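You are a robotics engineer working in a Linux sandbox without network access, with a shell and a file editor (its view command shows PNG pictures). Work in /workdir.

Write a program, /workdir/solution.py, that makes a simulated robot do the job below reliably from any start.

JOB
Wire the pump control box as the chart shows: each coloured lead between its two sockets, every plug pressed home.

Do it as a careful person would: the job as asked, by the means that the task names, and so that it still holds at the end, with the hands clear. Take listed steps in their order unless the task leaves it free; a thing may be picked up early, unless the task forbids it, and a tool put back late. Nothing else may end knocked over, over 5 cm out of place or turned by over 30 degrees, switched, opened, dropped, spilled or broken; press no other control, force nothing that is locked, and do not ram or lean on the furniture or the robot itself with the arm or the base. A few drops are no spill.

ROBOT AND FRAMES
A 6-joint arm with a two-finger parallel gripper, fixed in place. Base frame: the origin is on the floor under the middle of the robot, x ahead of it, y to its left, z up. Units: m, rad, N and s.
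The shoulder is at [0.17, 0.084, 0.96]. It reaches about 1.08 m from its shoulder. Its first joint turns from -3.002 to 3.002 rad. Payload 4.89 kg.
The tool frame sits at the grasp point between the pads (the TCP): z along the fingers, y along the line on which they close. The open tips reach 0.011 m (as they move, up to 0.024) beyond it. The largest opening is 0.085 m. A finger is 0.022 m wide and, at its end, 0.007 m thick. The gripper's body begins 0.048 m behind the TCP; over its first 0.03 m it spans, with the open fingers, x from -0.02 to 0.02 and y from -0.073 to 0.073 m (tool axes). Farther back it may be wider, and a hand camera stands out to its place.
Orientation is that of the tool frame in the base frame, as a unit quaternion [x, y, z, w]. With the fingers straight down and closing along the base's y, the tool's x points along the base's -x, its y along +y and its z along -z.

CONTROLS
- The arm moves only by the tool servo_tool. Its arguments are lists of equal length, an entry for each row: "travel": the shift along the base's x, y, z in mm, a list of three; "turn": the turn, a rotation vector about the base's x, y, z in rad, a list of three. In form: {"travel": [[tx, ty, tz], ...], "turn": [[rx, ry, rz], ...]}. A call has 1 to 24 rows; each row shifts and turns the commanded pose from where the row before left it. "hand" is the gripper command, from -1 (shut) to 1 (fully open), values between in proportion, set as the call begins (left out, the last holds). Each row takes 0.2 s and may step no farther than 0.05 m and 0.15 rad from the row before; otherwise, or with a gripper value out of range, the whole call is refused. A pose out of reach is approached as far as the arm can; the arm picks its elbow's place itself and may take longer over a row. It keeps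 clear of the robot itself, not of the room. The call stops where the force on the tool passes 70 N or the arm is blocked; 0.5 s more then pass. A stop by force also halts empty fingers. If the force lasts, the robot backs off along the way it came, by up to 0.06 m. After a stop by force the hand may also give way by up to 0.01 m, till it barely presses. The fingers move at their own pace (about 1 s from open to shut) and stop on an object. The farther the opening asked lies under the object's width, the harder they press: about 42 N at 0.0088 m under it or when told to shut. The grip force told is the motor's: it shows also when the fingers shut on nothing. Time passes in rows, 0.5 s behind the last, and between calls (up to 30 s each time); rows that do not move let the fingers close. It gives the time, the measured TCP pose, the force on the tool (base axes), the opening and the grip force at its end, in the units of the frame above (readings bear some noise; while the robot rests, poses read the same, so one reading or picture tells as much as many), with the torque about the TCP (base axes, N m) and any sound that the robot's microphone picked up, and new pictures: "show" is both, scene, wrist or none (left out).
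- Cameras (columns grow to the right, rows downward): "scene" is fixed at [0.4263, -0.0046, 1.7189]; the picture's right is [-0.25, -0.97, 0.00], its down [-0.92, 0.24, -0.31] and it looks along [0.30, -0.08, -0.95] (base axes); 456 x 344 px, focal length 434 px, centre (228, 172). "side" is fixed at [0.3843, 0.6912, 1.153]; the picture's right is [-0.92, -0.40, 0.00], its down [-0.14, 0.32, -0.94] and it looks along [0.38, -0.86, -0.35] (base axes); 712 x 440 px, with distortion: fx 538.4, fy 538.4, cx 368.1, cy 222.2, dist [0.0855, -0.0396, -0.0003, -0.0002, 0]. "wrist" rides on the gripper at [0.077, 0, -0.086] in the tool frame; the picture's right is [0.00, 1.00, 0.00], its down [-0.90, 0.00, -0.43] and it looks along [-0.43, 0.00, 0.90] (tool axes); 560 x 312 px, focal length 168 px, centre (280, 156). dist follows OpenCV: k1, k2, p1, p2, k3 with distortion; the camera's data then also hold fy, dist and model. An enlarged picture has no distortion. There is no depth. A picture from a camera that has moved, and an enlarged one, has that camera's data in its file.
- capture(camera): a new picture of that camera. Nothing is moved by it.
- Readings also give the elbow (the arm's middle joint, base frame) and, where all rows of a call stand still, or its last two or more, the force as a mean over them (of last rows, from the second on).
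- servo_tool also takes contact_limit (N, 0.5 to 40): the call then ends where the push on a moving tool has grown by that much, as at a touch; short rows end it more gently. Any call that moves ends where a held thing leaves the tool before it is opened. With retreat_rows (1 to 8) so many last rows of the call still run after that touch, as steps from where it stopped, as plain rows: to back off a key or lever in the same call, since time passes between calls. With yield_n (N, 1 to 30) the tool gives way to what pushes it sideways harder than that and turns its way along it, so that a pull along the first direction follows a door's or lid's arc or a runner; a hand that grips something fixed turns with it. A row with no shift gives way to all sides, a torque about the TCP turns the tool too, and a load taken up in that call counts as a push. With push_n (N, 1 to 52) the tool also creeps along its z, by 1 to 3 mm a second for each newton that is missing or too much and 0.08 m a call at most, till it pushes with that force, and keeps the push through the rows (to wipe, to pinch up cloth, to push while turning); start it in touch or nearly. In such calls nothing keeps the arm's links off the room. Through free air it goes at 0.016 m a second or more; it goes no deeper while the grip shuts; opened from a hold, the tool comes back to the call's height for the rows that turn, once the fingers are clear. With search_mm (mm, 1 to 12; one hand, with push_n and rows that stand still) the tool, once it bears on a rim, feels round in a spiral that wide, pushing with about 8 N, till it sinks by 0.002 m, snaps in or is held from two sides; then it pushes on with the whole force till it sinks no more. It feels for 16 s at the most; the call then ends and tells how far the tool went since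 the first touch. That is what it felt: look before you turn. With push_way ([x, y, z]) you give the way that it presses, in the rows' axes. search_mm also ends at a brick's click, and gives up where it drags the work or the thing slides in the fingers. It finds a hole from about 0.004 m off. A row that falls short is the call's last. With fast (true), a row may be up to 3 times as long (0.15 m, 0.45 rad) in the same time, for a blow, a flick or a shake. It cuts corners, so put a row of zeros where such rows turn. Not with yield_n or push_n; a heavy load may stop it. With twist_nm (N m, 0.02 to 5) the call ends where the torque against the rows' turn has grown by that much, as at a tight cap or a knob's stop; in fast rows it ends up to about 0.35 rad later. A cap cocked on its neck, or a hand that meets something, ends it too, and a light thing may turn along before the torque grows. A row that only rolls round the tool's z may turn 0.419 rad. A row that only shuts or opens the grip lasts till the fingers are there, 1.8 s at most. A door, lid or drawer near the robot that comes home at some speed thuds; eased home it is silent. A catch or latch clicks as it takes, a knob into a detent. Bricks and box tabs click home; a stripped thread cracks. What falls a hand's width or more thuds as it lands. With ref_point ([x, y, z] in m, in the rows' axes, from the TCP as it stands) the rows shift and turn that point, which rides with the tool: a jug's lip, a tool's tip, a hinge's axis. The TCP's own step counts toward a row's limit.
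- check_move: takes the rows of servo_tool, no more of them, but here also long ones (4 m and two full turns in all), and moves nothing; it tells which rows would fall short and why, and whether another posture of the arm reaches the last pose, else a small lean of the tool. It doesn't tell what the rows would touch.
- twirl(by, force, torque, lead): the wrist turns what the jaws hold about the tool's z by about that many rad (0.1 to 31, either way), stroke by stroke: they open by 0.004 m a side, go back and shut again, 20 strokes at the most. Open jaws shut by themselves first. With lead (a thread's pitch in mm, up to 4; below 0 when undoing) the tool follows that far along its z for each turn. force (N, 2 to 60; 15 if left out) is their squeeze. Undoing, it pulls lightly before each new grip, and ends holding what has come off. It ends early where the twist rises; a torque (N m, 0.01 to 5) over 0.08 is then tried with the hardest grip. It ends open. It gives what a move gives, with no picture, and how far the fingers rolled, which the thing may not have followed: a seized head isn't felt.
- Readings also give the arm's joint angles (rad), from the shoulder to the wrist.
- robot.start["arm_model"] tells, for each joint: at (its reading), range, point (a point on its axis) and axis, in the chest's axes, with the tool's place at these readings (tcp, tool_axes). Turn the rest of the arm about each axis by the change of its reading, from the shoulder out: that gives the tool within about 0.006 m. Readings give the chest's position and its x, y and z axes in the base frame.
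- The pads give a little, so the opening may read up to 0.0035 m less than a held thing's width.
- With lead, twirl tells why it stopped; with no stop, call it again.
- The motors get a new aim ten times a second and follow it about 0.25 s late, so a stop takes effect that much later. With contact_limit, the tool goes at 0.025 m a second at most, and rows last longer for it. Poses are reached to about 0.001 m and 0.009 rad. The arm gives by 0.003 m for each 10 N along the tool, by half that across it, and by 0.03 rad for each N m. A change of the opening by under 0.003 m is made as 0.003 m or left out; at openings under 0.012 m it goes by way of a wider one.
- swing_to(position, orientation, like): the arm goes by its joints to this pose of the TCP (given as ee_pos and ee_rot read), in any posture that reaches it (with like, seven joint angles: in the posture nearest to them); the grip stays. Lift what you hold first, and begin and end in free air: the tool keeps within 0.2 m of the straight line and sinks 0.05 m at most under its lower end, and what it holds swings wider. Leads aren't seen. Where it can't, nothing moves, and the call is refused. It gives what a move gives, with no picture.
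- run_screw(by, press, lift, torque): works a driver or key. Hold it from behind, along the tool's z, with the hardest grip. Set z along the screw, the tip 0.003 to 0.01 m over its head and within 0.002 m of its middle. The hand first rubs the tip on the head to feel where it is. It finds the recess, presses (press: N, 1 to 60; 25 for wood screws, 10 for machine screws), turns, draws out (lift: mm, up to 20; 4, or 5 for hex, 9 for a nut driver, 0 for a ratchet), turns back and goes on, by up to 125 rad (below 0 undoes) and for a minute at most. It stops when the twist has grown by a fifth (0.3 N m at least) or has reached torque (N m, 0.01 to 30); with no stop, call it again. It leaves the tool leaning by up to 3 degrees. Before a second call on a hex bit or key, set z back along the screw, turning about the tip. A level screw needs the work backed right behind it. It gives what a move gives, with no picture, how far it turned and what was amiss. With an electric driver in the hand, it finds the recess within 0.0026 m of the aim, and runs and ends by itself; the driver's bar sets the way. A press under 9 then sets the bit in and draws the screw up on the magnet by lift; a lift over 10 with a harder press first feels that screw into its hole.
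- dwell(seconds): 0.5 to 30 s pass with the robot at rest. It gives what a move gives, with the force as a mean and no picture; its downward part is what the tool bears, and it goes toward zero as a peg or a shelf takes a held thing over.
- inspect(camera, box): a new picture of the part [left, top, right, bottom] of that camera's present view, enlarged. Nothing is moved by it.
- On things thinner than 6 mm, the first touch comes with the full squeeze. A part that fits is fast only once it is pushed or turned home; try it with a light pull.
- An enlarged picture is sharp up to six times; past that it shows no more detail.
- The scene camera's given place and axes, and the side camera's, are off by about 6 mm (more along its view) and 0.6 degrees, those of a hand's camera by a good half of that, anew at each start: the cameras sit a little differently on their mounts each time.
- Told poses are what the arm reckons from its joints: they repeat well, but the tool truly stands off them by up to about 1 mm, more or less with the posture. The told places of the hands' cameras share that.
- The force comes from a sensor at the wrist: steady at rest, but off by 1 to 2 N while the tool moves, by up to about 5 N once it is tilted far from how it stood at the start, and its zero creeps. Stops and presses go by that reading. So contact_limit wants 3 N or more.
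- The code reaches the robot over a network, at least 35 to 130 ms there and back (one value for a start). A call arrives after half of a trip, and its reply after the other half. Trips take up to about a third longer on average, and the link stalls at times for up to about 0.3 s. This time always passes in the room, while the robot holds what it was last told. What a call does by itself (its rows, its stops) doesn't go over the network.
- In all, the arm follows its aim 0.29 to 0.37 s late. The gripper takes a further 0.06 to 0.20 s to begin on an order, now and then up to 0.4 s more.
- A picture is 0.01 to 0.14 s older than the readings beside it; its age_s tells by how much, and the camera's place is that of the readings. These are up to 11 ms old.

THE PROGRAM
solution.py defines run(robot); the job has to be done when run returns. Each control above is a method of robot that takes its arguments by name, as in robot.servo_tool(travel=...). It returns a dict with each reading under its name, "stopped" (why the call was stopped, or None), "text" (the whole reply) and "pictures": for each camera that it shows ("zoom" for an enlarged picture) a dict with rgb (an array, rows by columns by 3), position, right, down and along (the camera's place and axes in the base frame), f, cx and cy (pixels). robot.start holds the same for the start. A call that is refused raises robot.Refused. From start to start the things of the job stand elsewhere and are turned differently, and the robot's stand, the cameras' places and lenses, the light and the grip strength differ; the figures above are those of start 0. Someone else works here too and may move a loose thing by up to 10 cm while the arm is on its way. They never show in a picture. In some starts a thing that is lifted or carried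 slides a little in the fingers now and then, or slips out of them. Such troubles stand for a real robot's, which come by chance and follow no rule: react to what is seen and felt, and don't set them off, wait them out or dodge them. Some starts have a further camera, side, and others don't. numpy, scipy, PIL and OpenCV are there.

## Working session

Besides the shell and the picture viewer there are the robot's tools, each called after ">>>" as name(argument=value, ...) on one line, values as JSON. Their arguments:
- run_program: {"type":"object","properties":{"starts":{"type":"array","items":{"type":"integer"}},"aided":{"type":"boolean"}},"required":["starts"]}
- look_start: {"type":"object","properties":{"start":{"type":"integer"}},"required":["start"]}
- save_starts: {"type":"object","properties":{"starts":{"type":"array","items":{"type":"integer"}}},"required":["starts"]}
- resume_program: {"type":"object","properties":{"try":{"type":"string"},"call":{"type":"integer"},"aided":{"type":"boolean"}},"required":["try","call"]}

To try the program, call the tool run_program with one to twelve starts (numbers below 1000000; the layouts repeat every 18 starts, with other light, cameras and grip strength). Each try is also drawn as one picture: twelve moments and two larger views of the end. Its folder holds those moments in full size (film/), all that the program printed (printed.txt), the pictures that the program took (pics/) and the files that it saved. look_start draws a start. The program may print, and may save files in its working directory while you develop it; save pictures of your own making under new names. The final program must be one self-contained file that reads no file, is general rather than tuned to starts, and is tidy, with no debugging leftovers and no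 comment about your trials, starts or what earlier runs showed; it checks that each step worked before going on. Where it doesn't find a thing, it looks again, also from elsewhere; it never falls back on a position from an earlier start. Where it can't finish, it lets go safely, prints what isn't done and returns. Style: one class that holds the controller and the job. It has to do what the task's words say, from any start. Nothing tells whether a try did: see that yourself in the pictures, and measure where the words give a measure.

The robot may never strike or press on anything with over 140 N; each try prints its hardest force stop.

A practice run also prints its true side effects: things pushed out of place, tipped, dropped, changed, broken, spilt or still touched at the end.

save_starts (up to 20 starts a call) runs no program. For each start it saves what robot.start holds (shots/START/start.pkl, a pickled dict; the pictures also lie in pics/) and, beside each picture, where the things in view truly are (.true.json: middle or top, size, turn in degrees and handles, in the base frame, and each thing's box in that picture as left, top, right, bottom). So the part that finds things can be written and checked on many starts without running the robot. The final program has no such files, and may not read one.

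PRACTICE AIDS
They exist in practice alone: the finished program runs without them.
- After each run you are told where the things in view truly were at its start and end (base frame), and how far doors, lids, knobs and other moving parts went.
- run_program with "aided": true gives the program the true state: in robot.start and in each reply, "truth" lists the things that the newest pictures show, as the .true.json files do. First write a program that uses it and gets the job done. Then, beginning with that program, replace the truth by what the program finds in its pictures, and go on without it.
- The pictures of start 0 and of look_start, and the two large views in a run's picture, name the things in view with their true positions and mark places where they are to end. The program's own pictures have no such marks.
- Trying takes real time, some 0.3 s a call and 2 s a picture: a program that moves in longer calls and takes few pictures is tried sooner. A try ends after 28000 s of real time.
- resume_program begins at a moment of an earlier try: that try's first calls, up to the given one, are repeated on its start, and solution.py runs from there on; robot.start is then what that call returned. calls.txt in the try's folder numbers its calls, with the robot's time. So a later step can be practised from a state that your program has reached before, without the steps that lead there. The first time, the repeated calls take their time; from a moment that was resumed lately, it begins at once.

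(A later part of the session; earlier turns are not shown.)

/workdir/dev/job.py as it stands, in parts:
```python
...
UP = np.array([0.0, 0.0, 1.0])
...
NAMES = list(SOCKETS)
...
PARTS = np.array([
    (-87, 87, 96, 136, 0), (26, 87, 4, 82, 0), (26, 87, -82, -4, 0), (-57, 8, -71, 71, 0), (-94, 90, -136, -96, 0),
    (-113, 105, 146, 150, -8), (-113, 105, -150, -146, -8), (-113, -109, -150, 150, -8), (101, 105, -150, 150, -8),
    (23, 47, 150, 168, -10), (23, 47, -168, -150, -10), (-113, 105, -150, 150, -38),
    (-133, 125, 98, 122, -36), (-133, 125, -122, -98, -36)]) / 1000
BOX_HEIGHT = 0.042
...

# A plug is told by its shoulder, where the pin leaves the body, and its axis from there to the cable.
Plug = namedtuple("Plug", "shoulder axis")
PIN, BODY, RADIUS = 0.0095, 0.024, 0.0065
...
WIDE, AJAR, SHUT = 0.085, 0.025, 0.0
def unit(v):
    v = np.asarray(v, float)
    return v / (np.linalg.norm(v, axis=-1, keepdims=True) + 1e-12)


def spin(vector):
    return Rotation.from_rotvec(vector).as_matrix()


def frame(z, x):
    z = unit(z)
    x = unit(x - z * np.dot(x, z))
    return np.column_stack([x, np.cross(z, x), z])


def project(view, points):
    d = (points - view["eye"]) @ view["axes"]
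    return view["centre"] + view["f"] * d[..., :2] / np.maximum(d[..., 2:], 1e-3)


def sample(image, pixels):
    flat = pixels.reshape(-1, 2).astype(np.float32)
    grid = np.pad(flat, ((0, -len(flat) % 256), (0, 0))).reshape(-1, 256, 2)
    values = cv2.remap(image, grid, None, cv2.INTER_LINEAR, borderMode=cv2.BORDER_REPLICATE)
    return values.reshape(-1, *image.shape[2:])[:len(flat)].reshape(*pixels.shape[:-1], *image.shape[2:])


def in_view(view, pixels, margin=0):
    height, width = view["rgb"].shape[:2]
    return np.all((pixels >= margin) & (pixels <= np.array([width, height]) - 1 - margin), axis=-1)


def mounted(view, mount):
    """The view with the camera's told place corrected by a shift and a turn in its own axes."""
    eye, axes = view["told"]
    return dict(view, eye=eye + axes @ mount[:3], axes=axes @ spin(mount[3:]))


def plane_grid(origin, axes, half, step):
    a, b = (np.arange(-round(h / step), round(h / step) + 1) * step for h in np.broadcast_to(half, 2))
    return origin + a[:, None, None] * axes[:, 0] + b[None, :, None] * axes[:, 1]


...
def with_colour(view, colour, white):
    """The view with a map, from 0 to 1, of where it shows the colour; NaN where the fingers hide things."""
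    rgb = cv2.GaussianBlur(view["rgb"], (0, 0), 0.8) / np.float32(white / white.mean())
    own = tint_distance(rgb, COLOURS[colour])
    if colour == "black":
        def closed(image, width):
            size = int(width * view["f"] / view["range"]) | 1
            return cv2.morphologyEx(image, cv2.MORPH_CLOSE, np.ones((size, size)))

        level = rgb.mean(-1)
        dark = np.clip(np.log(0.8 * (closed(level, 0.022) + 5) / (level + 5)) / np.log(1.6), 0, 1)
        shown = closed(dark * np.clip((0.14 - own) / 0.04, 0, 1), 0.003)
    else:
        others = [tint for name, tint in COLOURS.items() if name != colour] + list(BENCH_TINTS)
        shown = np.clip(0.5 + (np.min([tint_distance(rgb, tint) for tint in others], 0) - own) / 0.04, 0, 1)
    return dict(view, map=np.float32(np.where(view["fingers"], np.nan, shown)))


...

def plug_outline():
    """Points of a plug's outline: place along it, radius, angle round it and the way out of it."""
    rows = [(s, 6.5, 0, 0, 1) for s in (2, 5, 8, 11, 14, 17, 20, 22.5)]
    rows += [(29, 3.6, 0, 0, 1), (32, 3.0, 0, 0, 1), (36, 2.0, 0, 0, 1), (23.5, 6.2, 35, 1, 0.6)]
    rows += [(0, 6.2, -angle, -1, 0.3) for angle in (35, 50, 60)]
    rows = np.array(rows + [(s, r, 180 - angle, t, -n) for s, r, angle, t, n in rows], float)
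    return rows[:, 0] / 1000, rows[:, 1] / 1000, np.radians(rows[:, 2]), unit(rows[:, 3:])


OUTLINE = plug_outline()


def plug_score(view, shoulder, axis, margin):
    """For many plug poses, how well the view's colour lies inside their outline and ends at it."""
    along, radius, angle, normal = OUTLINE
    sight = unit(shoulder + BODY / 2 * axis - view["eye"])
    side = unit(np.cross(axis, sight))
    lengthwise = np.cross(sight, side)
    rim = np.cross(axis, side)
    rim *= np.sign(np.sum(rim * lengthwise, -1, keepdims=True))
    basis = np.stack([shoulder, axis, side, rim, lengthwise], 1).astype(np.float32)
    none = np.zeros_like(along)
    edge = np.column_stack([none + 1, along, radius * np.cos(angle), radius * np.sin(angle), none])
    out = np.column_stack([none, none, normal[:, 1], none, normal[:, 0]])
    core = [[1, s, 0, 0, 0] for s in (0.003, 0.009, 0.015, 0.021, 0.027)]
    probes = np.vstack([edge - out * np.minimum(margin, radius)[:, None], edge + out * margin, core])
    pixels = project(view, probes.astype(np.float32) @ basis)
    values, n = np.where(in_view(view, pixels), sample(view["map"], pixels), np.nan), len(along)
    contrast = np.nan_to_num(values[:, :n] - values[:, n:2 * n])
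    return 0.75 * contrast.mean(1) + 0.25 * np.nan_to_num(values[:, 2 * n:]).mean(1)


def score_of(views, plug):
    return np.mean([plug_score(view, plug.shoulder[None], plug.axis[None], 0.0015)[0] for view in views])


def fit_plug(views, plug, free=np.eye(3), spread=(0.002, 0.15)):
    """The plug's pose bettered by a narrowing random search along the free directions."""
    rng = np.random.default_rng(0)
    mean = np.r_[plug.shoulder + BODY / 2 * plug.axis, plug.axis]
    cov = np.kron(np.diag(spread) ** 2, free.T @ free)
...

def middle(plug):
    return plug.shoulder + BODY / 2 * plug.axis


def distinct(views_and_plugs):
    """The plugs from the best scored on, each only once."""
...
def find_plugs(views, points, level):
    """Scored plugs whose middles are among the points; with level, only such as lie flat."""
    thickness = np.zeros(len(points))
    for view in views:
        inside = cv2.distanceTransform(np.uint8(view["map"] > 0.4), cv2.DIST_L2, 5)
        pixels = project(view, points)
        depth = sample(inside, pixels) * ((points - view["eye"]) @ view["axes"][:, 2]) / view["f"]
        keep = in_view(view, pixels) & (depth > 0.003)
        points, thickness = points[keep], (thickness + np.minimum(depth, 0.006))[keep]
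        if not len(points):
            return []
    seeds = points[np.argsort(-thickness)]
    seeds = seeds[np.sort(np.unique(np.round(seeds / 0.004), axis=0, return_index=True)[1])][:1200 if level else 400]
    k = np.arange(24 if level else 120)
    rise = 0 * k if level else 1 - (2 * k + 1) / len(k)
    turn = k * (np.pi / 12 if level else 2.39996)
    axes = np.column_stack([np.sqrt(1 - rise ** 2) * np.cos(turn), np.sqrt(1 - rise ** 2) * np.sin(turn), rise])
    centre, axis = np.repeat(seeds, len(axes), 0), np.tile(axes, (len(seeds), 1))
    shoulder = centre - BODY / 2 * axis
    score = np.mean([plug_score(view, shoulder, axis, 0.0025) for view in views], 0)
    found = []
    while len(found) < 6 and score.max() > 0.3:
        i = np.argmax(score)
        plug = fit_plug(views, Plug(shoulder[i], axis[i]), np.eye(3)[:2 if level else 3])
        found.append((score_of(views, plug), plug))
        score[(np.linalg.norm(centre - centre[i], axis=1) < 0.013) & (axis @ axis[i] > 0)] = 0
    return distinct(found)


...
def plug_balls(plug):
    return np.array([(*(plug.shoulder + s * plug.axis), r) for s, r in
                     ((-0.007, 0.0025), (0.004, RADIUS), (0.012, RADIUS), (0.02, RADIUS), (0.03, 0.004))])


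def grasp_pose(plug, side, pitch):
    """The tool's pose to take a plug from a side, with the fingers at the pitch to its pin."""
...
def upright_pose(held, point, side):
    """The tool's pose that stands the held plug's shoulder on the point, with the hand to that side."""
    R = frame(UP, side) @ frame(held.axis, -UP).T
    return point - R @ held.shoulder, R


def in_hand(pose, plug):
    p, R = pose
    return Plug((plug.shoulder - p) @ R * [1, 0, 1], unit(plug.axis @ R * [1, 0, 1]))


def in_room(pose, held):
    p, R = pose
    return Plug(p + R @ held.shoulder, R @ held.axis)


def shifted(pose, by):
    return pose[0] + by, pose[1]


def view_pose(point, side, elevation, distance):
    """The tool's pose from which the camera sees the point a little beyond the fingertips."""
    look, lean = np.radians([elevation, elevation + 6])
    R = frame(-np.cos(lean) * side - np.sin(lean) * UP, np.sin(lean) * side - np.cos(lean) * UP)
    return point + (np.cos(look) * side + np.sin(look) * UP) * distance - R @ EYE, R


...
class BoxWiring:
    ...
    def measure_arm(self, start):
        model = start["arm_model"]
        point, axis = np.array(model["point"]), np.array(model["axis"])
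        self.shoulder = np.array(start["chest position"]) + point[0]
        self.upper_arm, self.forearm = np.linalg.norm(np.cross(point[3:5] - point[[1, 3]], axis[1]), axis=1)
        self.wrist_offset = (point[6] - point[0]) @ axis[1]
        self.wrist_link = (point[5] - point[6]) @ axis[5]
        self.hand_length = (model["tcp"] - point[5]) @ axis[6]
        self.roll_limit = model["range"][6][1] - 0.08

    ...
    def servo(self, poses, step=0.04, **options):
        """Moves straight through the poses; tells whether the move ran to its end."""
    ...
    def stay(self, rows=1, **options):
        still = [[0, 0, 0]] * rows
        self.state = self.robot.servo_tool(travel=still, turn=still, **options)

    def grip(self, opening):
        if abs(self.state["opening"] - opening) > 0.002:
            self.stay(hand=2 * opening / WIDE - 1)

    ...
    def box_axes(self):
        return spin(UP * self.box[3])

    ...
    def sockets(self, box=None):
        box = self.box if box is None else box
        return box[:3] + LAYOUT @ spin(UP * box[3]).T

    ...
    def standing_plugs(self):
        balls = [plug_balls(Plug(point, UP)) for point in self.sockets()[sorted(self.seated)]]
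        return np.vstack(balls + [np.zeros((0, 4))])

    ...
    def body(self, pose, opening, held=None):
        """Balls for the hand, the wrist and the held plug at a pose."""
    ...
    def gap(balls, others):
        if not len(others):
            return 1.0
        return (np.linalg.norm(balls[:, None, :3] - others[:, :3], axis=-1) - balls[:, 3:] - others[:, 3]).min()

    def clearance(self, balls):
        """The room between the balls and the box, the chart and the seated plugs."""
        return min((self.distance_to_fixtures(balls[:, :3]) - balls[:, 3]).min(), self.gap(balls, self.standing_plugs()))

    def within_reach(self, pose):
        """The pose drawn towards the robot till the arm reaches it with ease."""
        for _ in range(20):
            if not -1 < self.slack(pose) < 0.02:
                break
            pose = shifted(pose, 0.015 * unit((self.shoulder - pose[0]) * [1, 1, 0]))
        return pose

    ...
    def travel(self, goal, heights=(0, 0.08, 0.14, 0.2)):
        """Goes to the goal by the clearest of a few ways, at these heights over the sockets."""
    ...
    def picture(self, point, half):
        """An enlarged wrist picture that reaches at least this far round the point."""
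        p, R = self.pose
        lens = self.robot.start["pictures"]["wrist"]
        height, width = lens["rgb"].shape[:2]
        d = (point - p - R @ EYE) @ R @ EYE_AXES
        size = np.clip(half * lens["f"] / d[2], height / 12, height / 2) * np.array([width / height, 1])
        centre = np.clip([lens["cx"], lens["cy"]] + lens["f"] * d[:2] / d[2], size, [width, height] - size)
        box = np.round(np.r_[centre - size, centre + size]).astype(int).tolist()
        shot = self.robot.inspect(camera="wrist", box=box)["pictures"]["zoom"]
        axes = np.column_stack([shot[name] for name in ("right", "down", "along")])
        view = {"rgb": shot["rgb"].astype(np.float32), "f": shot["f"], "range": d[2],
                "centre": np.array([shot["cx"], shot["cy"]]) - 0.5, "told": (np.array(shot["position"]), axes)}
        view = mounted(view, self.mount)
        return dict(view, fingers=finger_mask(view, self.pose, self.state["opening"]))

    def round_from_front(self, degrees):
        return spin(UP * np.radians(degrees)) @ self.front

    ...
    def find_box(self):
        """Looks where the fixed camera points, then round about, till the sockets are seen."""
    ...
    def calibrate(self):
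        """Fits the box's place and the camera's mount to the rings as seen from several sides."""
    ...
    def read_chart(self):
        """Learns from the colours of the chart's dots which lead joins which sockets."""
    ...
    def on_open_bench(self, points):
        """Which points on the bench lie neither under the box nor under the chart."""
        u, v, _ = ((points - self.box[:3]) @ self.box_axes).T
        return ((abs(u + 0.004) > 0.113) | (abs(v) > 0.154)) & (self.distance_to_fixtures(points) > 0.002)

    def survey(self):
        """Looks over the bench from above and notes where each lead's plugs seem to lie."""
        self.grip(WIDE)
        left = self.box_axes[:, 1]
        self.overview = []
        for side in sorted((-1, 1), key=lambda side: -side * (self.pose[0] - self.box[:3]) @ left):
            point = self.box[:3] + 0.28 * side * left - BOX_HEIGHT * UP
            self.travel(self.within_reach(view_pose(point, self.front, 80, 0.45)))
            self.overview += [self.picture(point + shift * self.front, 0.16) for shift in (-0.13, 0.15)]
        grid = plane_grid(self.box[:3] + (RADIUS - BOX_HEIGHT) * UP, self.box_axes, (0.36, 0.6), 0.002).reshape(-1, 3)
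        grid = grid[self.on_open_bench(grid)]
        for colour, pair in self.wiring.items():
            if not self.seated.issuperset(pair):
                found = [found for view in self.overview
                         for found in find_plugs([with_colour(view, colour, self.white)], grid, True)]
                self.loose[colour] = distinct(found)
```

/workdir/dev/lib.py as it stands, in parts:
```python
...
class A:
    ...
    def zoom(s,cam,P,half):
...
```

View /workdir/dev/m1.png

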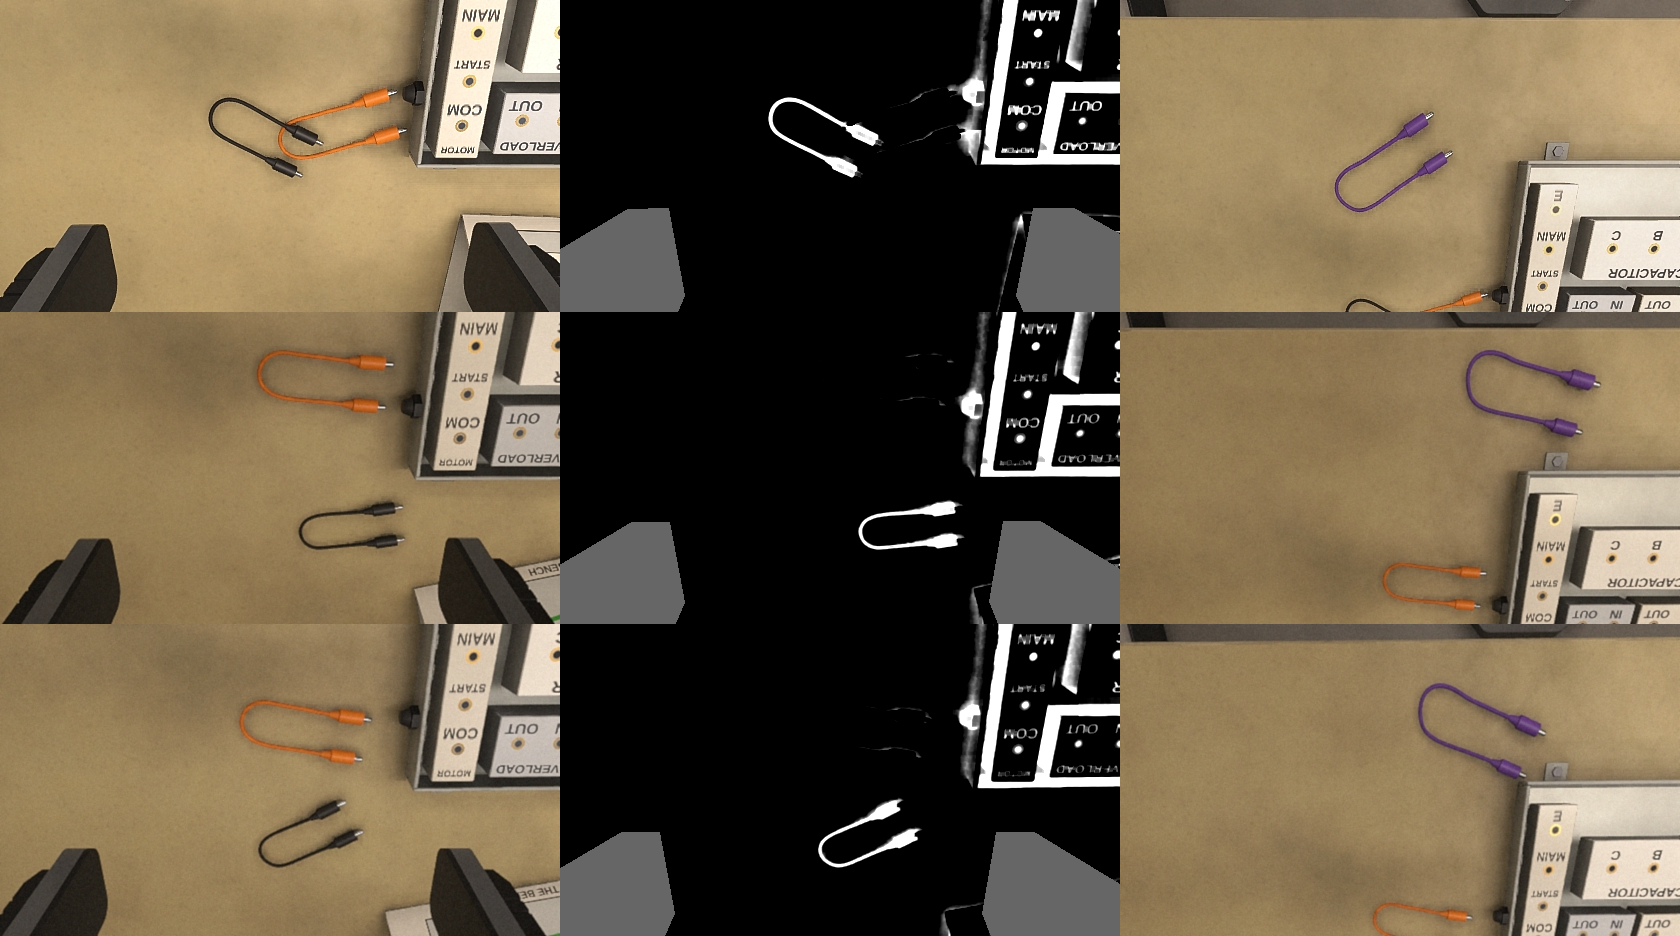

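```bash
cd /workdir/dev; cat >> job.py <<'EOF'

    def close_views(self, point, turns, elevation, half):
        views = []
        left = (self.pose[0] - point) @ self.box_axes[:, 1] > 0
        for turn in sorted(turns, reverse=not left):
            self.travel(self.within_reach(view_pose(point, self.round_from_front(turn), elevation, 0.27)))
            views.append(self.picture(point, half))
        return views

    def is_seated(self, plug):
        return any(np.linalg.norm(middle(plug) - point - BODY / 2 * UP) < 0.008 for point in self.sockets()[list(self.seated)])

    def look_at(self, colour, point, turns=(-25, 25)):
        """The loose plugs of the colour round the point, and the views that show them."""
        over_box = not self.on_open_bench(point[None])[0]
        views = [with_colour(view, colour, self.white) for view in self.close_views(point, turns, 45 if over_box else 62, 0.07)]
        level = plane_grid(point * [1, 1, 0], np.eye(3), 0.07, 0.002).reshape(-1, 3)
        points = (level[:, None] + UP * (self.bench + np.arange(RADIUS, 0.09, 0.002)[:, None])).reshape(-1, 3)
        found = [(score, plug) for score, plug in find_plugs(views, points, False) if not self.is_seated(plug)]
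        return found, views

    # Planning

    def grasps(self, colour, plug, pitches):
        """The clear ways to take the plug, as cost, pitch, side and pose."""
        others = [plug_balls(other) for found in self.loose.values() for score, other in found
                  if score > 0.8 and np.linalg.norm(middle(other) - middle(plug)) > 0.01]
        others, arches = np.vstack(others + [np.zeros((0, 4))]), self.arches()
        top = frame(plug.axis, UP + 0.001 * self.front)[:, 0]
        for pitch, turn in product(pitches, range(-180, 180, 12)):
            side = spin(plug.axis * np.radians(turn)) @ top
            pose = grasp_pose(plug, side, np.radians(pitch))
            way = unit(side + 0.4 * UP)
            slack = min(self.slack(pose), self.slack(shifted(pose, 0.035 * way)))
            if slack < 0:
                continue
            balls = np.vstack([self.body(shifted(pose, back * way), AJAR) for back in (0, 0.01, 0.02, 0.035)])
            room = min(self.clearance(balls), self.gap(balls, others))
            if room > 0.0008 and (balls[:, 2] - balls[:, 3]).min() > self.bench - 0.0005:
                cost = (abs(pitch - pitches[0]) / 20 + max(0, 1 - room / 0.006) + max(0, 1 - slack / 0.02)
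                        + max(0, 1 - self.gap(balls, arches) / 0.012))
                yield cost, pitch, side, pose

    def insertions(self, socket, held):
        """The clear ways to seat the held plug in the socket, as cost, side and pose."""
        arches = self.arches()
        for turn in range(-105, 106, 15):
            side = self.round_from_front(turn)
            pose = upright_pose(held, self.sockets()[socket], side)
            slack = min(self.slack(pose), self.slack(shifted(pose, 0.06 * UP)))
            balls = self.body(pose, AJAR)
            room = self.gap(balls, self.standing_plugs())
            if slack > 0.005 and room > 0.002 and self.clearance(balls) > 0.001:
                yield (abs(turn) / 120 + max(0, 1 - room / 0.008) + max(0, 1 - slack / 0.04)
                       + 1.5 * max(0, 1 - self.gap(balls, arches) / 0.012)), side, pose

    def landing(self, natural, target):
        """A flat spot on a socket block for a hanging plug, near where it hangs and near its socket."""
        spots = plane_grid(self.box[:3], self.box_axes, (0.09, 0.136), 0.002).reshape(-1, 3)
        u, v, _ = ((spots - self.box[:3]) @ self.box_axes).T[..., None]
        front, back, right, left, _ = PARTS[:5].T
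        margin = np.minimum(np.minimum(u - front, back - u), np.minimum(v - right, left - v)).max(1)
        spots, margin = spots[margin > 0.01], margin[margin > 0.01]
        cost = (np.linalg.norm((spots - natural)[:, :2], axis=1) / 0.02) ** 2 + np.linalg.norm(spots - target, axis=1) / 0.06
        cost += 2 * np.maximum(0, 0.018 - margin) / 0.008
        for point in self.sockets()[list(self.seated)]:
            cost += 4 * np.maximum(0, 1 - np.linalg.norm(spots - point, axis=1) / 0.04)
        return cost.min(), spots[np.argmin(cost)]
EOF
cat > dbg.py <<'EOF'
import sys,pickle,time,os
sys.path.insert(0,'/workdir/dev')
from job import *
import job
np.set_printoptions(precision=4,suppress=True,linewidth=200)
KEEP=('mount','box','chart','white','wiring','seated','loose','held','shoulder','upper_arm','forearm','wrist_offset','wrist_link','hand_length','roll_limit')
class Spy:
    """counts calls"""
    def __init__(s,r,n=0): s.r=r; s.n=n; s.start=r.start; s.Refused=r.Refused
    def __getattr__(s,k):
        f=getattr(s.r,k)
        def g(**kw):
            s.n+=1; return f(**kw)
        return g
class Dbg(BoxWiring):
    def save(s,name):
        d={k:getattr(s,k) for k in KEEP}; d['n']=s.robot.n; d['start']={k:s.robot.start[k] for k in ('arm_model','pictures','chest position')}
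        pickle.dump(d,open(f'/workdir/dev/state_{name}.pkl','wb')); print('SAVED',name,'call',s.robot.n)
    @classmethod
    def load(cls,robot,name):
        d=pickle.load(open(f'/workdir/dev/state_{name}.pkl','rb'))
        r=Spy(robot,d['n']); r.start={**robot.start,**d['start']}
        s=cls(r)
        for k in KEEP: setattr(s,k,d[k])
        return s
    def loc(s,p): return ((np.asarray(p)-s.box[:3])@s.box_axes*1000).round(1)
    def rep(s,tag):
        l=s.state
        tip=s.loc(in_room(s.pose,s.held).shoulder) if s.held is not None else s.loc(s.pose[0])
        print(f"#{s.robot.n} {tag} t={l['clock']} at={tip} F={l['wrist_force']} T={l['wrist_torque']} open={l['opening']} stop={l['stopped']}", [x for x in l['text'].split('\n') if not x.startswith(('clock','ee_','wrist_','opening','grip_','joint','elbow','chest'))])
    def pl(s,p): return f'{s.loc(p.shoulder)} ax {(p.axis@s.box_axes).round(2)}'
EOF
cat > ../solution.py <<'EOF'
import sys; sys.path.insert(0,'/workdir/dev')
from dbg import *
def run(robot):
    s=Dbg(Spy(robot)); t0=time.time()
    s.find_box(); s.read_chart(); s.calibrate(); s.read_chart(); s.survey()
    print(s.box,s.mount,{c:[NAMES[i] for i in p] for c,p in s.wiring.items()},time.time()-t0); s.rep('surveyed')
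    for c,f in s.loose.items(): print(c,[(round(sc,2),s.pl(p)) for sc,p in f[:2]])
    s.save('a')
    c='black'
    found,views=s.look_at(c,np.mean([middle(p) for _,p in s.loose[c][:2]],0))
    print([(round(sc,2),s.pl(p)) for sc,p in found])
    for sc,p in found[:2]: print([(round(g[0],2),g[1]) for g in s.grasps(c,p,(35,45))])
    c='red'
    found,views=s.look_at(c,np.mean([middle(p) for _,p in s.loose[c][:2]],0))
    print([(round(sc,2),s.pl(p)) for sc,p in found])
    for sc,p in found[:2]: print([(round(g[0],2),g[1]) for g in s.grasps(c,p,(35,45))])
    s.rep('end'); print(time.time()-t0)
EOF
```

```text
(no output)
```

>>> run_program(starts=[12])

```text
start 12: the program ran to its end; ended at 46 s after 29 calls; force stops 0; side effects: none; picture: runs/010_start12/film.png
truly, at the start (base frame, m): brown lead middle [0.812, 0.338, 0.743]; brown plug middle [0.814, 0.274, 0.746], turned -18.0 degrees; brown plug middle [0.774, 0.287, 0.746], turned -18.0 degrees; red lead middle [0.702, 0.346, 0.743]; red plug middle [0.713, 0.284, 0.746], turned -9.0 degrees; red plug middle [0.672, 0.29, 0.746], turned -9.0 degrees; blue lead middle [0.537, 0.205, 0.743]; blue plug middle [0.526, 0.14, 0.746], turned -28.0 degrees; blue plug middle [0.49, 0.159, 0.746], turned -27.0 degrees; green lead middle [0.473, 0.392, 0.742]; green plug middle [0.545, 0.33, 0.746], turned 36.0 degrees; green plug middle [0.511, 0.305, 0.746], turned 36.0 degrees; black lead middle [0.776, -0.278, 0.743]; black plug middle [0.772, -0.214, 0.746], turned 23.0 degrees; black plug middle [0.733, -0.23, 0.746], turned 23.0 degrees; orange lead middle [0.684, -0.229, 0.743]
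truly, at the end (base frame, m): brown lead middle [0.812, 0.338, 0.743]; brown plug middle [0.814, 0.274, 0.746], turned -18.0 degrees; brown plug middle [0.774, 0.287, 0.746], turned -18.0 degrees; red lead middle [0.702, 0.346, 0.743]; red plug middle [0.713, 0.284, 0.746], turned -9.0 degrees; red plug middle [0.672, 0.29, 0.746], turned -9.0 degrees; blue lead middle [0.537, 0.205, 0.743]; blue plug middle [0.526, 0.14, 0.746], turned -28.0 degrees; blue plug middle [0.49, 0.159, 0.746], turned -27.0 degrees; green lead middle [0.473, 0.392, 0.742]; green plug middle [0.545, 0.33, 0.746], turned 36.0 degrees; green plug middle [0.511, 0.305, 0.746], turned 36.0 degrees; black lead middle [0.776, -0.278, 0.743]; black plug middle [0.772, -0.214, 0.746], turned 23.0 degrees; black plug middle [0.733, -0.23, 0.746], turned 23.0 degrees; orange lead middle [0.684, -0.229, 0.743]
[ 0.6704  0.0297  0.7815 -0.0025] [ 0.002   0.0022  0.0039 -0.0041 -0.0016 -0.0039] {'brown': ['mains L', 'switch IN'], 'red': ['switch OUT', 'overload IN'], 'orange': ['motor START', 'capacitor C'], 'green': ['mains E', 'motor E'], 'blue': ['mains N', 'capacitor A'], 'purple': ['motor MAIN', 'capacitor B'], 'black': ['overload OUT', 'motor COM']} 17.472461223602295
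#21 surveyed t=26.4 at=[  4.  280.3 320.3] F=[0.4, -0.1, 0.2] T=[-0.01, 0.06, 0.01] open=0.0853 stop=None []
brown [(np.float32(0.99), '[ 99.7 246.  -35.5] ax [0.3  0.96 0.  ]'), (np.float32(0.99), '[139.7 233.3 -35.5] ax [0.3  0.95 0.  ]')]
red [(np.float32(0.93), '[ -0.1 249.1 -35.5] ax [0.12 0.99 0.  ]'), (np.float32(0.92), '[ 41.6 242.9 -35.5] ax [0.12 0.99 0.  ]')]
orange [(np.float32(0.93), '[  -3.5 -181.6  -35.5] ax [-0.03 -1.    0.  ]'), (np.float32(0.92), '[  38.4 -182.6  -35.5] ax [-0.04 -1.    0.  ]')]
green [(np.float32(1.0), '[-118.8  291.   -35.5] ax [-0.58  0.81  0.  ]'), (np.float32(0.97), '[-152.1  266.   -35.5] ax [-0.59  0.81  0.  ]')]
blue [(np.float32(0.99), '[-149.4  101.   -35.5] ax [0.47 0.88 0.  ]'), (np.float32(0.38), '[-177.8  135.6  -35.5] ax [0.45 0.89 0.  ]')]
purple [(np.float32(1.0), '[-132.9 -253.8  -35.5] ax [-0.56 -0.83  0.  ]'), (np.float32(0.55), '[-139.1 -263.4  -35.5] ax [-0.56 -0.83  0.  ]')]
black [(np.float32(0.96), '[  60.  -249.3  -35.5] ax [ 0.37 -0.93  0.  ]'), (np.float32(0.91), '[  98.6 -233.2  -35.5] ax [ 0.38 -0.93  0.  ]')]
SAVED a call 21
[(np.float32(0.8), '[  60.  -249.3  -38.9] ax [ 0.36 -0.93  0.11]'), (np.float32(0.74), '[  97.2 -233.4  -34.6] ax [ 0.41 -0.91 -0.02]')]
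[(0.5, 45)]
[(np.float64(0.96), 45)]
[(np.float32(1.0), '[ 42.6 242.7 -39.3] ax [0.03 0.98 0.2 ]'), (np.float32(1.0), '[  0.6 248.9 -39.8] ax [0.06 0.97 0.22]'), (np.float32(0.92), '[ 41.  246.3 -36.6] ax [-0.31  0.56  0.77]')]
[(0.0, 35), (0.5, 45)]
[(0.0, 35), (0.5, 45)]
#29 end t=46.0 at=[  1.5 267.7 151.2] F=[0.3, 0.3, -0.2] T=[-0.05, 0.03, -0.02] open=0.0853 stop=None []
25.238494873046875
```

```bash
cd /workdir/dev; python3 - <<'EOF'
s=open('job.py').read()
a=s.index('def plug_outline'); b=s.index('def middle(')
s=s[:a]+'''def plug_outline():
    """Points of a plug's outline: place along it, radius, angle round it and the way out of it."""
    rows = [(s, 6.5, 0, 0, 1) for s in (2.5, 5, 8, 11, 14, 17, 19.5, 21.5)]
    rows += [(28, 3.7, 0, 0, 1), (31, 3.1, 0, 0, 1), (36, 2.0, 0, 0, 1), (23.5, 6.2, 35, 1, 0.6)]
    rows += [(0, 6.2, -angle, -1, 0.3) for angle in (35, 50, 60)]
    rows = np.array(rows + [(s, r, 180 - angle, t, -n) for s, r, angle, t, n in rows], float)
    return rows[:, 0] / 1000, rows[:, 1] / 1000, np.radians(rows[:, 2]), unit(rows[:, 3:])


OUTLINE = plug_outline()


def outline_pixels(view, shoulder, axis, offsets):
    """For many plug poses, where the outline shows when it is moved outwards by each of the offsets."""
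    along, radius, angle, normal = OUTLINE
    sight = unit(shoulder + BODY / 2 * axis - view["eye"])
    side = unit(np.cross(axis, sight))
    lengthwise = np.cross(sight, side)
    rim = np.cross(axis, side)
    rim *= np.sign(np.sum(rim * lengthwise, -1, keepdims=True))
    basis = np.stack([shoulder, axis, side, rim, lengthwise], 1).astype(np.float32)
    none = np.zeros_like(along)
    edge = np.column_stack([none + 1, along, radius * np.cos(angle), radius * np.sin(angle), none])
    out = np.column_stack([none, none, normal[:, 1], none, normal[:, 0]])
    probes = np.vstack([edge + out * np.maximum(offset, -radius)[:, None] for offset in offsets])
    return project(view, probes.astype(np.float32) @ basis).reshape(len(axis), len(offsets), -1, 2)


def colour_at(view, pixels):
    return np.where(in_view(view, pixels), sample(view["map"], pixels), np.nan)


def plug_score(view, shoulder, axis, margin):
    """For many plug poses, how well the view's colour lies inside their outline and ends at it."""
    inside, outside = colour_at(view, outline_pixels(view, shoulder, axis, (-margin, margin))).swapaxes(0, 1)
    core = colour_at(view, project(view, shoulder[:, None] + axis[:, None] * np.arange(0.003, 0.03, 0.006)[:, None]))
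    return 0.75 * np.nan_to_num(inside - outside).mean(1) + 0.25 * np.nan_to_num(core).mean(1)


def score_of(views, plug):
    return np.mean([plug_score(view, plug.shoulder[None], plug.axis[None], 0.0012)[0] for view in views])


def plug_edges(view, plug, reach):
    """Where the colour ends near the plug's outline: which points have an edge, its pixel and its normal."""
    offsets = np.linspace(-reach, reach, 25)
    pixels = outline_pixels(view, plug.shoulder[None], plug.axis[None], offsets)[0]
    values = np.nan_to_num(-np.diff(colour_at(view, pixels), axis=0), nan=-1)
    fall = np.maximum(values, 0) ** 2
    clean = (values.sum(0) > 0.5) & (np.maximum(-values, 0).sum(0) < 0.4)
    edge = np.sum(fall[..., None] * (pixels[1:] + pixels[:-1]) / 2, 0) / (fall.sum(0)[:, None] + 1e-9)
    return clean, edge[clean], unit(pixels[-1] - pixels[0])[clean]


def fit_plug(views, plug, freedom):
    """The plug moved onto the edges in the views; the rows of freedom are its likely shifts and axis changes."""
    def moved(x):
        change = x[:-1] @ freedom
        axis = unit(plug.axis + change[3:])
        return Plug(middle(plug) + change[:3] - BODY / 2 * axis, axis)

    def misfit(x):
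        shoulder, axis = moved(x)
        errors = [np.sum((outline_pixels(view, shoulder[None], axis[None], [x[-1] * 0.0005])[0, 0, clean] - edge)
                         * normal, -1) * view["range"] / view["f"] / 0.0003
                  for view, (clean, edge, normal) in zip(views, edges)]
        return np.concatenate(errors + [x])

    x = np.zeros(len(freedom) + 1)
    for reach in (0.004, 0.003, 0.002, 0.0015):
        edges = [plug_edges(view, moved(x), reach) for view in views]
        x = least_squares(misfit, x, loss="soft_l1", max_nfev=12).x
    return moved(x)


ANYHOW = np.diag([0.005, 0.005, 0.005, 0.3, 0.3, 0.3])
LYING = ANYHOW[[0, 1, 3, 4]]


'''+s[b:]
s=s.replace('np.eye(3)[:2 if level else 3])','LYING if level else ANYHOW)')
s=s.replace("basis = np.stack([shoulder, axis, side, rim, lengthwise], 1).astype(np.float32)","basis = np.stack([shoulder, axis, side, rim, lengthwise], 1)").replace("probes.astype(np.float32) @ basis","probes @ basis")
open('job.py','w').write(s)
EOF
cat >> dbg.py <<'EOF'
def load_view(f,s,rng=0.27):
    import json
    c=json.load(open(f.replace('.png','.json'))); rgb=cv2.imread(f)[:,:,::-1].astype(np.float32)
    v={'rgb':rgb,'f':c['f'],'range':rng,'centre':np.array([c['cx'],c['cy']])-0.5,'told':(np.array(c['position']),np.column_stack([c[k] for k in('right','down','along')])),'fingers':np.zeros(rgb.shape[:2],bool)}
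    return mounted(v,s.mount)
def offline(name):
    class R: start={}; Refused=Exception
    R.start=pickle.load(open('/workdir/shots/0/start.pkl','rb'))
    return Dbg.load(R,name)
def overlay(v,plugs,scale=3,half=0.035,showmap=False):
    c=project(v,middle(plugs[0])); h=half*v['f']/v['range']; k=150/h*scale/2
    M=np.array([[k,0,75*scale-k*c[0]],[0,k,75*scale-k*c[1]]])
    src=np.dstack([np.nan_to_num(v['map'],nan=.4)*255]*3) if showmap else v['rgb']
    im=np.clip(cv2.warpAffine(src,M,(150*scale,150*scale),flags=cv2.INTER_CUBIC),0,255).astype(np.uint8)[:,:,::-1].copy()
    for p,col in zip(plugs,[(0,255,255),(255,0,255),(255,255,0)]*3):
        for q in np.vstack([outline_pixels(v,p.shoulder[None],p.axis[None],[0])[0,0],project(v,p.shoulder-PIN*p.axis)]): cv2.circle(im,tuple(np.int32(np.round(M@np.r_[q,1]))),1,col,-1)
    return im
EOF
cat > t11.py <<'EOF'
from dbg import *
import glob
s=offline('a'); fs=sorted(glob.glob('../runs/010_start12/pics/*zoom.png'))[-4:]
ims=[]
for c,ff in (('black',fs[:2]),('red',fs[2:])):
    views=[with_colour(load_view(f,s),c,s.white) for f in ff]
    point=np.mean([middle(p) for _,p in s.loose[c][:2]],0); t0=time.time()
    level = plane_grid(point * [1, 1, 0], np.eye(3), 0.07, 0.002).reshape(-1, 3)
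    points = (level[:, None] + UP * (s.bench + np.arange(RADIUS, 0.09, 0.002)[:, None])).reshape(-1, 3)
    F=find_plugs(views,points,False); print([(round(sc,2),s.pl(p)) for sc,p in F],time.time()-t0)
    G=[fit_plug(views,p,LYING) for _,p in s.loose[c][:2]]; print([(round(score_of(views,p),2),s.pl(p)) for p in G])
    ims.append(np.hstack([overlay(v,G,showmap=m) for v in views for m in (0,1)]))
cv2.imwrite('m1.png',np.vstack(ims))
EOF
python3 t11.py
```

```text
[(np.float32(0.78), '[  60.5 -249.8  -40. ] ax [ 0.36 -0.93  0.08]'), (np.float32(0.61), '[  96.6 -237.2  -32.5] ax [ 0.57 -0.7  -0.43]')] 1.366150140762329
[(np.float32(0.77), '[  58.8 -249.7  -35.5] ax [ 0.4  -0.92  0.  ]'), (np.float32(0.73), '[  97.4 -234.   -35.5] ax [ 0.4  -0.92  0.  ]')]
[(np.float32(1.0), '[  0.  248.8 -38.1] ax [0.07 0.98 0.19]'), (np.float32(1.0), '[ 41.4 242.7 -37.3] ax [0.06 0.99 0.15]')] 0.8292016983032227
[(np.float32(0.98), '[ -0.9 248.9 -35.5] ax [0.14 0.99 0.  ]'), (np.float32(0.99), '[ 40.5 242.8 -35.5] ax [0.14 0.99 0.  ]')]
```

View /workdir/dev/m1.png

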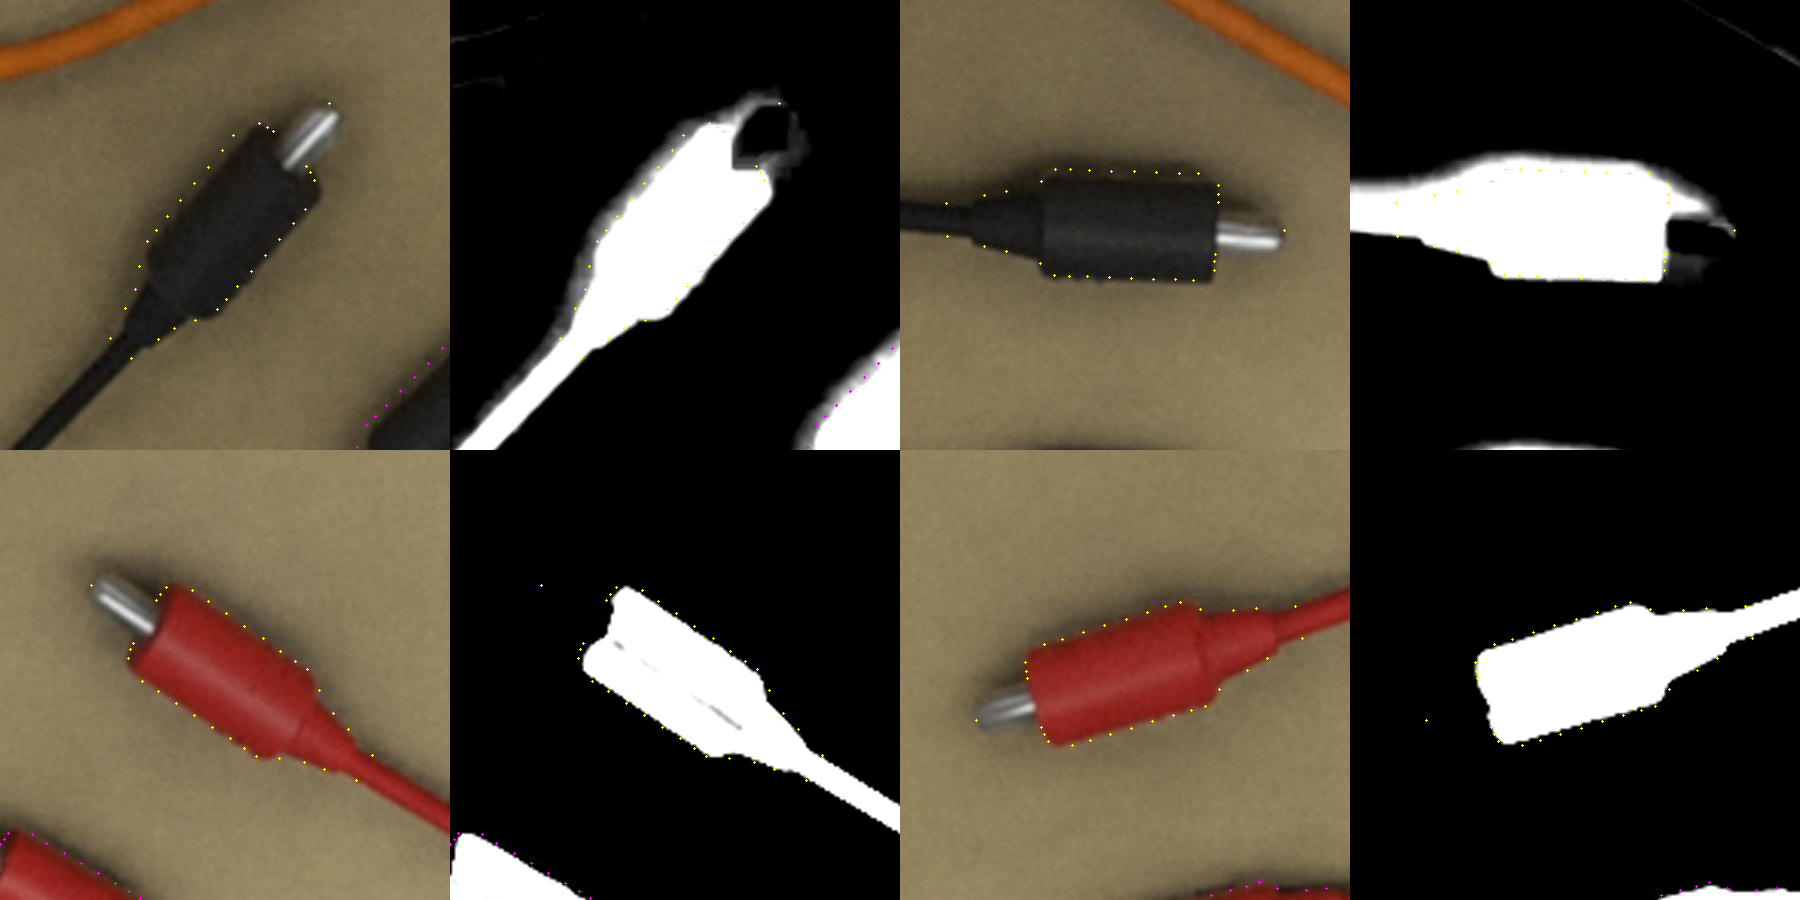

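```bash
cd /workdir/dev; python3 - <<'EOF'
s=open('job.py').read()
s=s.replace("np.clip((0.14 - own) / 0.04, 0, 1)","np.clip((0.06 - own) / 0.03, 0, 1)")
s=s.replace('''def view_pose(point, side, elevation, distance):
    """The tool's pose from which the camera sees the point a little beyond the fingertips."""
    look, lean = np.radians([elevation, elevation + 6])''','''def view_pose(point, side, elevation, distance):
    """The tool's pose from which the camera sees the point a little beyond the fingertips."""
    look, lean = np.radians([elevation, elevation + 11])''')
s=s.replace('''            point = self.box[:3] + 0.28 * side * left - BOX_HEIGHT * UP
            self.travel(self.within_reach(view_pose(point, self.front, 80, 0.45)))
            self.overview += [self.picture(point + shift * self.front, 0.16) for shift in (-0.13, 0.15)]''','''            point = self.box[:3] + 0.28 * side * left + 0.03 * self.front - BOX_HEIGHT * UP
            self.travel(self.within_reach(view_pose(point, self.front, 78, 0.45)))
            self.overview += [self.picture(point + shift * self.front, 0.16) for shift in (-0.14, 0.14)]''')
a=s.index('    def close_views'); b=s.index('    # Planning')
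s=s[:a]+'''    def is_seated(self, plug):
        gaps = np.linalg.norm(self.sockets()[list(self.seated)] + BODY / 2 * UP - middle(plug), axis=1)
        return any(gaps < 0.008)

    def settle(self, views, plug):
        """The plug fitted to the views, and laid flat on the bench if that fits about as well."""
        plug = fit_plug(views, plug, ANYHOW)
        if middle(plug)[2] < self.bench + RADIUS + 0.005 and abs(plug.axis[2]) < 0.4:
            flat = Plug(np.r_[plug.shoulder[:2], self.bench + RADIUS], unit(plug.axis * [1, 1, 0]))
            flat = fit_plug(views, flat, LYING)
            if score_of(views, flat) > score_of(views, plug) - 0.06:
                return flat
        return plug

    def look_at(self, colour, point, turn=0):
        """The loose plugs of the colour round the point, and the views from two sides that show them."""
        elevation = 62 if self.on_open_bench(point[None])[0] else 45
        first = 1 if (self.pose[0] - point) @ self.box_axes[:, 1] < 0 else -1
        views = []
        for sign, higher in ((first, 10), (-first, -10)):
            side = self.round_from_front(turn + 28 * sign)
            self.travel(self.within_reach(view_pose(point, side, elevation + higher, 0.27)))
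            views.append(with_colour(self.picture(point, 0.07), colour, self.white))
        level = plane_grid(point * [1, 1, 0], np.eye(3), 0.08, 0.0025).reshape(-1, 3)
        points = (level[:, None] + UP * (self.bench + np.arange(RADIUS, 0.095, 0.0025)[:, None])).reshape(-1, 3)
        plugs = [self.settle(views, plug) for score, plug in find_plugs(views, points, False) if score > 0.45]
        return distinct([(score_of(views, plug), plug) for plug in plugs if not self.is_seated(plug)]), views

'''+s[b:]
open('job.py','w').write(s)
EOF
python3 t11.py
cat > ../solution.py <<'EOF'
import sys; sys.path.insert(0,'/workdir/dev')
from dbg import *
def take(s,c,found,views,pick):
    plug=found[pick][1]
    cost,pitch,side,pose=min(s.grasps(c,plug,(35,45)),key=lambda g:g[0]+0.5*(1-g[2]@s.front))
    way=unit(side+0.4*UP)
    s.travel(shifted(pose,0.035*way)); s.grip(AJAR); s.rep('pre')
    views=views+[with_colour(s.picture(middle(plug),0.03),c,s.white)]
    plug=s.settle(views,plug); print('pitch',pitch,'refit',s.pl(plug),[round(score_of([v],plug),2) for v in views])
    side=frame(plug.axis,side)[:,0]; pose=grasp_pose(plug,side,np.radians(pitch))
    s.servo([shifted(pose,0.008*way)],contact_limit=6); s.rep('near')
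    s.servo([pose],contact_limit=5); s.rep('at'); print('err',(s.pose[0]-pose[0])*1000)
    s.held=in_hand(s.pose,plug); print(s.held)
    s.grip(SHUT); s.rep('shut')
    return plug
def inhand(s,c):
    plug=in_room(s.pose,s.held); v=with_colour(s.picture(middle(plug),0.025),c,s.white)
    R=s.pose[1]
    fr=np.array([[*(plug.axis*0.003),0,0,0],[*(R[:,1]*0.001),0,0,0],[0,0,0,*(R[:,1]*0.03)]])
    q=fit_plug([v],plug,fr); print('inhand',score_of([v],plug),score_of([v],q),(q.shoulder-plug.shoulder)@R*1000,(q.axis-plug.axis)@R)
    cv2.imwrite(f'inhand{s.robot.n}.png',np.hstack([overlay(v,[plug,q],half=0.03,showmap=m) for m in (0,1)]))
def insert(s,sock,side,off=(0,0,0)):
    P=s.sockets()[sock]+s.box_axes@off
    s.servo([upright_pose(s.held,P+UP*(PIN+0.004),side)]); s.rep('over')
    s.picture(P,0.04)
    s.stay(push_n=22,push_way=[0,0,-1],search_mm=5); s.rep('search')
    s.picture(P,0.04)
    s.grip(AJAR); s.rep('open'); s.held=None; s.seated.add(sock)
    s.servo([shifted(s.pose,0.05*unit(side+0.4*UP))])
def run(robot):
    s=Dbg.load(robot,'a'); t0=time.time()
    c='black'
    found,views=s.look_at(c,np.mean([middle(p) for _,p in s.loose[c][:2]],0))
    print([(round(sc,2),s.pl(p)) for sc,p in found])
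    pick=int(np.argmin([p.shoulder[0] for _,p in found[:2]]))
    plug=take(s,c,found,views,pick); other=found[1-pick][1]
    yo=(other.shoulder-plug.shoulder)@s.pose[1][:,1]; print('other',yo)
    s.servo([shifted(s.pose,0.05*UP)]); inhand(s,c)
    sock=NAMES.index('motor COM' if yo*(upright_pose(s.held,s.box[:3],s.front)[1][:,1]@s.box_axes[:,1])>0 else 'overload OUT'); tgt=[k for k in s.wiring[c] if k!=sock][0]
    pose=upright_pose(s.held,s.sockets()[sock],s.front)
    nat=pose[1][:,1]*yo*0.92-0.008*s.front
    cost,spot=s.landing(s.sockets()[sock]+nat,s.sockets()[tgt]); print('spot',s.loc(spot),s.loc(s.sockets()[sock]+nat))
    s.travel(upright_pose(s.held,spot-nat+UP*0.075,s.front),heights=(0.12,0.16,0.2)); s.rep('hover'); s.picture(spot+0.03*UP,0.06); inhand(s,c)
    s.servo([upright_pose(s.held,spot-nat+UP*(PIN+0.012),s.front)],step=0.015); s.picture(spot+0.02*UP,0.06)
    s.save('b')
    insert(s,sock,s.front)
    found,views=s.look_at(c,spot+0.02*UP); print([(round(sc,2),s.pl(p)) for sc,p in found])
    s.save('c')
    plug=take(s,c,found,views,0); inhand(s,c)
    s.servo([shifted(s.pose,0.01*UP)])
    insert(s,tgt,s.front,(0.002,0.002,0))
    s.close=s.look_at(c,spot+0.02*UP); s.save('d'); print(time.time()-t0)
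EOF
```

```text
[(np.float32(0.87), '[  60.8 -248.9  -37.7] ax [ 0.33 -0.94  0.11]'), (np.float32(0.77), '[  97.7 -233.9  -32.5] ax [ 0.47 -0.84 -0.26]')] 1.3324813842773438
[(np.float32(0.87), '[  60.  -249.   -35.5] ax [ 0.37 -0.93  0.  ]'), (np.float32(0.75), '[  99.1 -232.6  -35.5] ax [ 0.36 -0.93  0.  ]')]
[(np.float32(1.0), '[  0.  248.8 -38.1] ax [0.07 0.98 0.19]'), (np.float32(1.0), '[ 41.4 242.7 -37.3] ax [0.06 0.99 0.15]')] 1.1663453578948975
[(np.float32(0.98), '[ -0.9 248.9 -35.5] ax [0.14 0.99 0.  ]'), (np.float32(0.99), '[ 40.5 242.8 -35.5] ax [0.14 0.99 0.  ]')]
```

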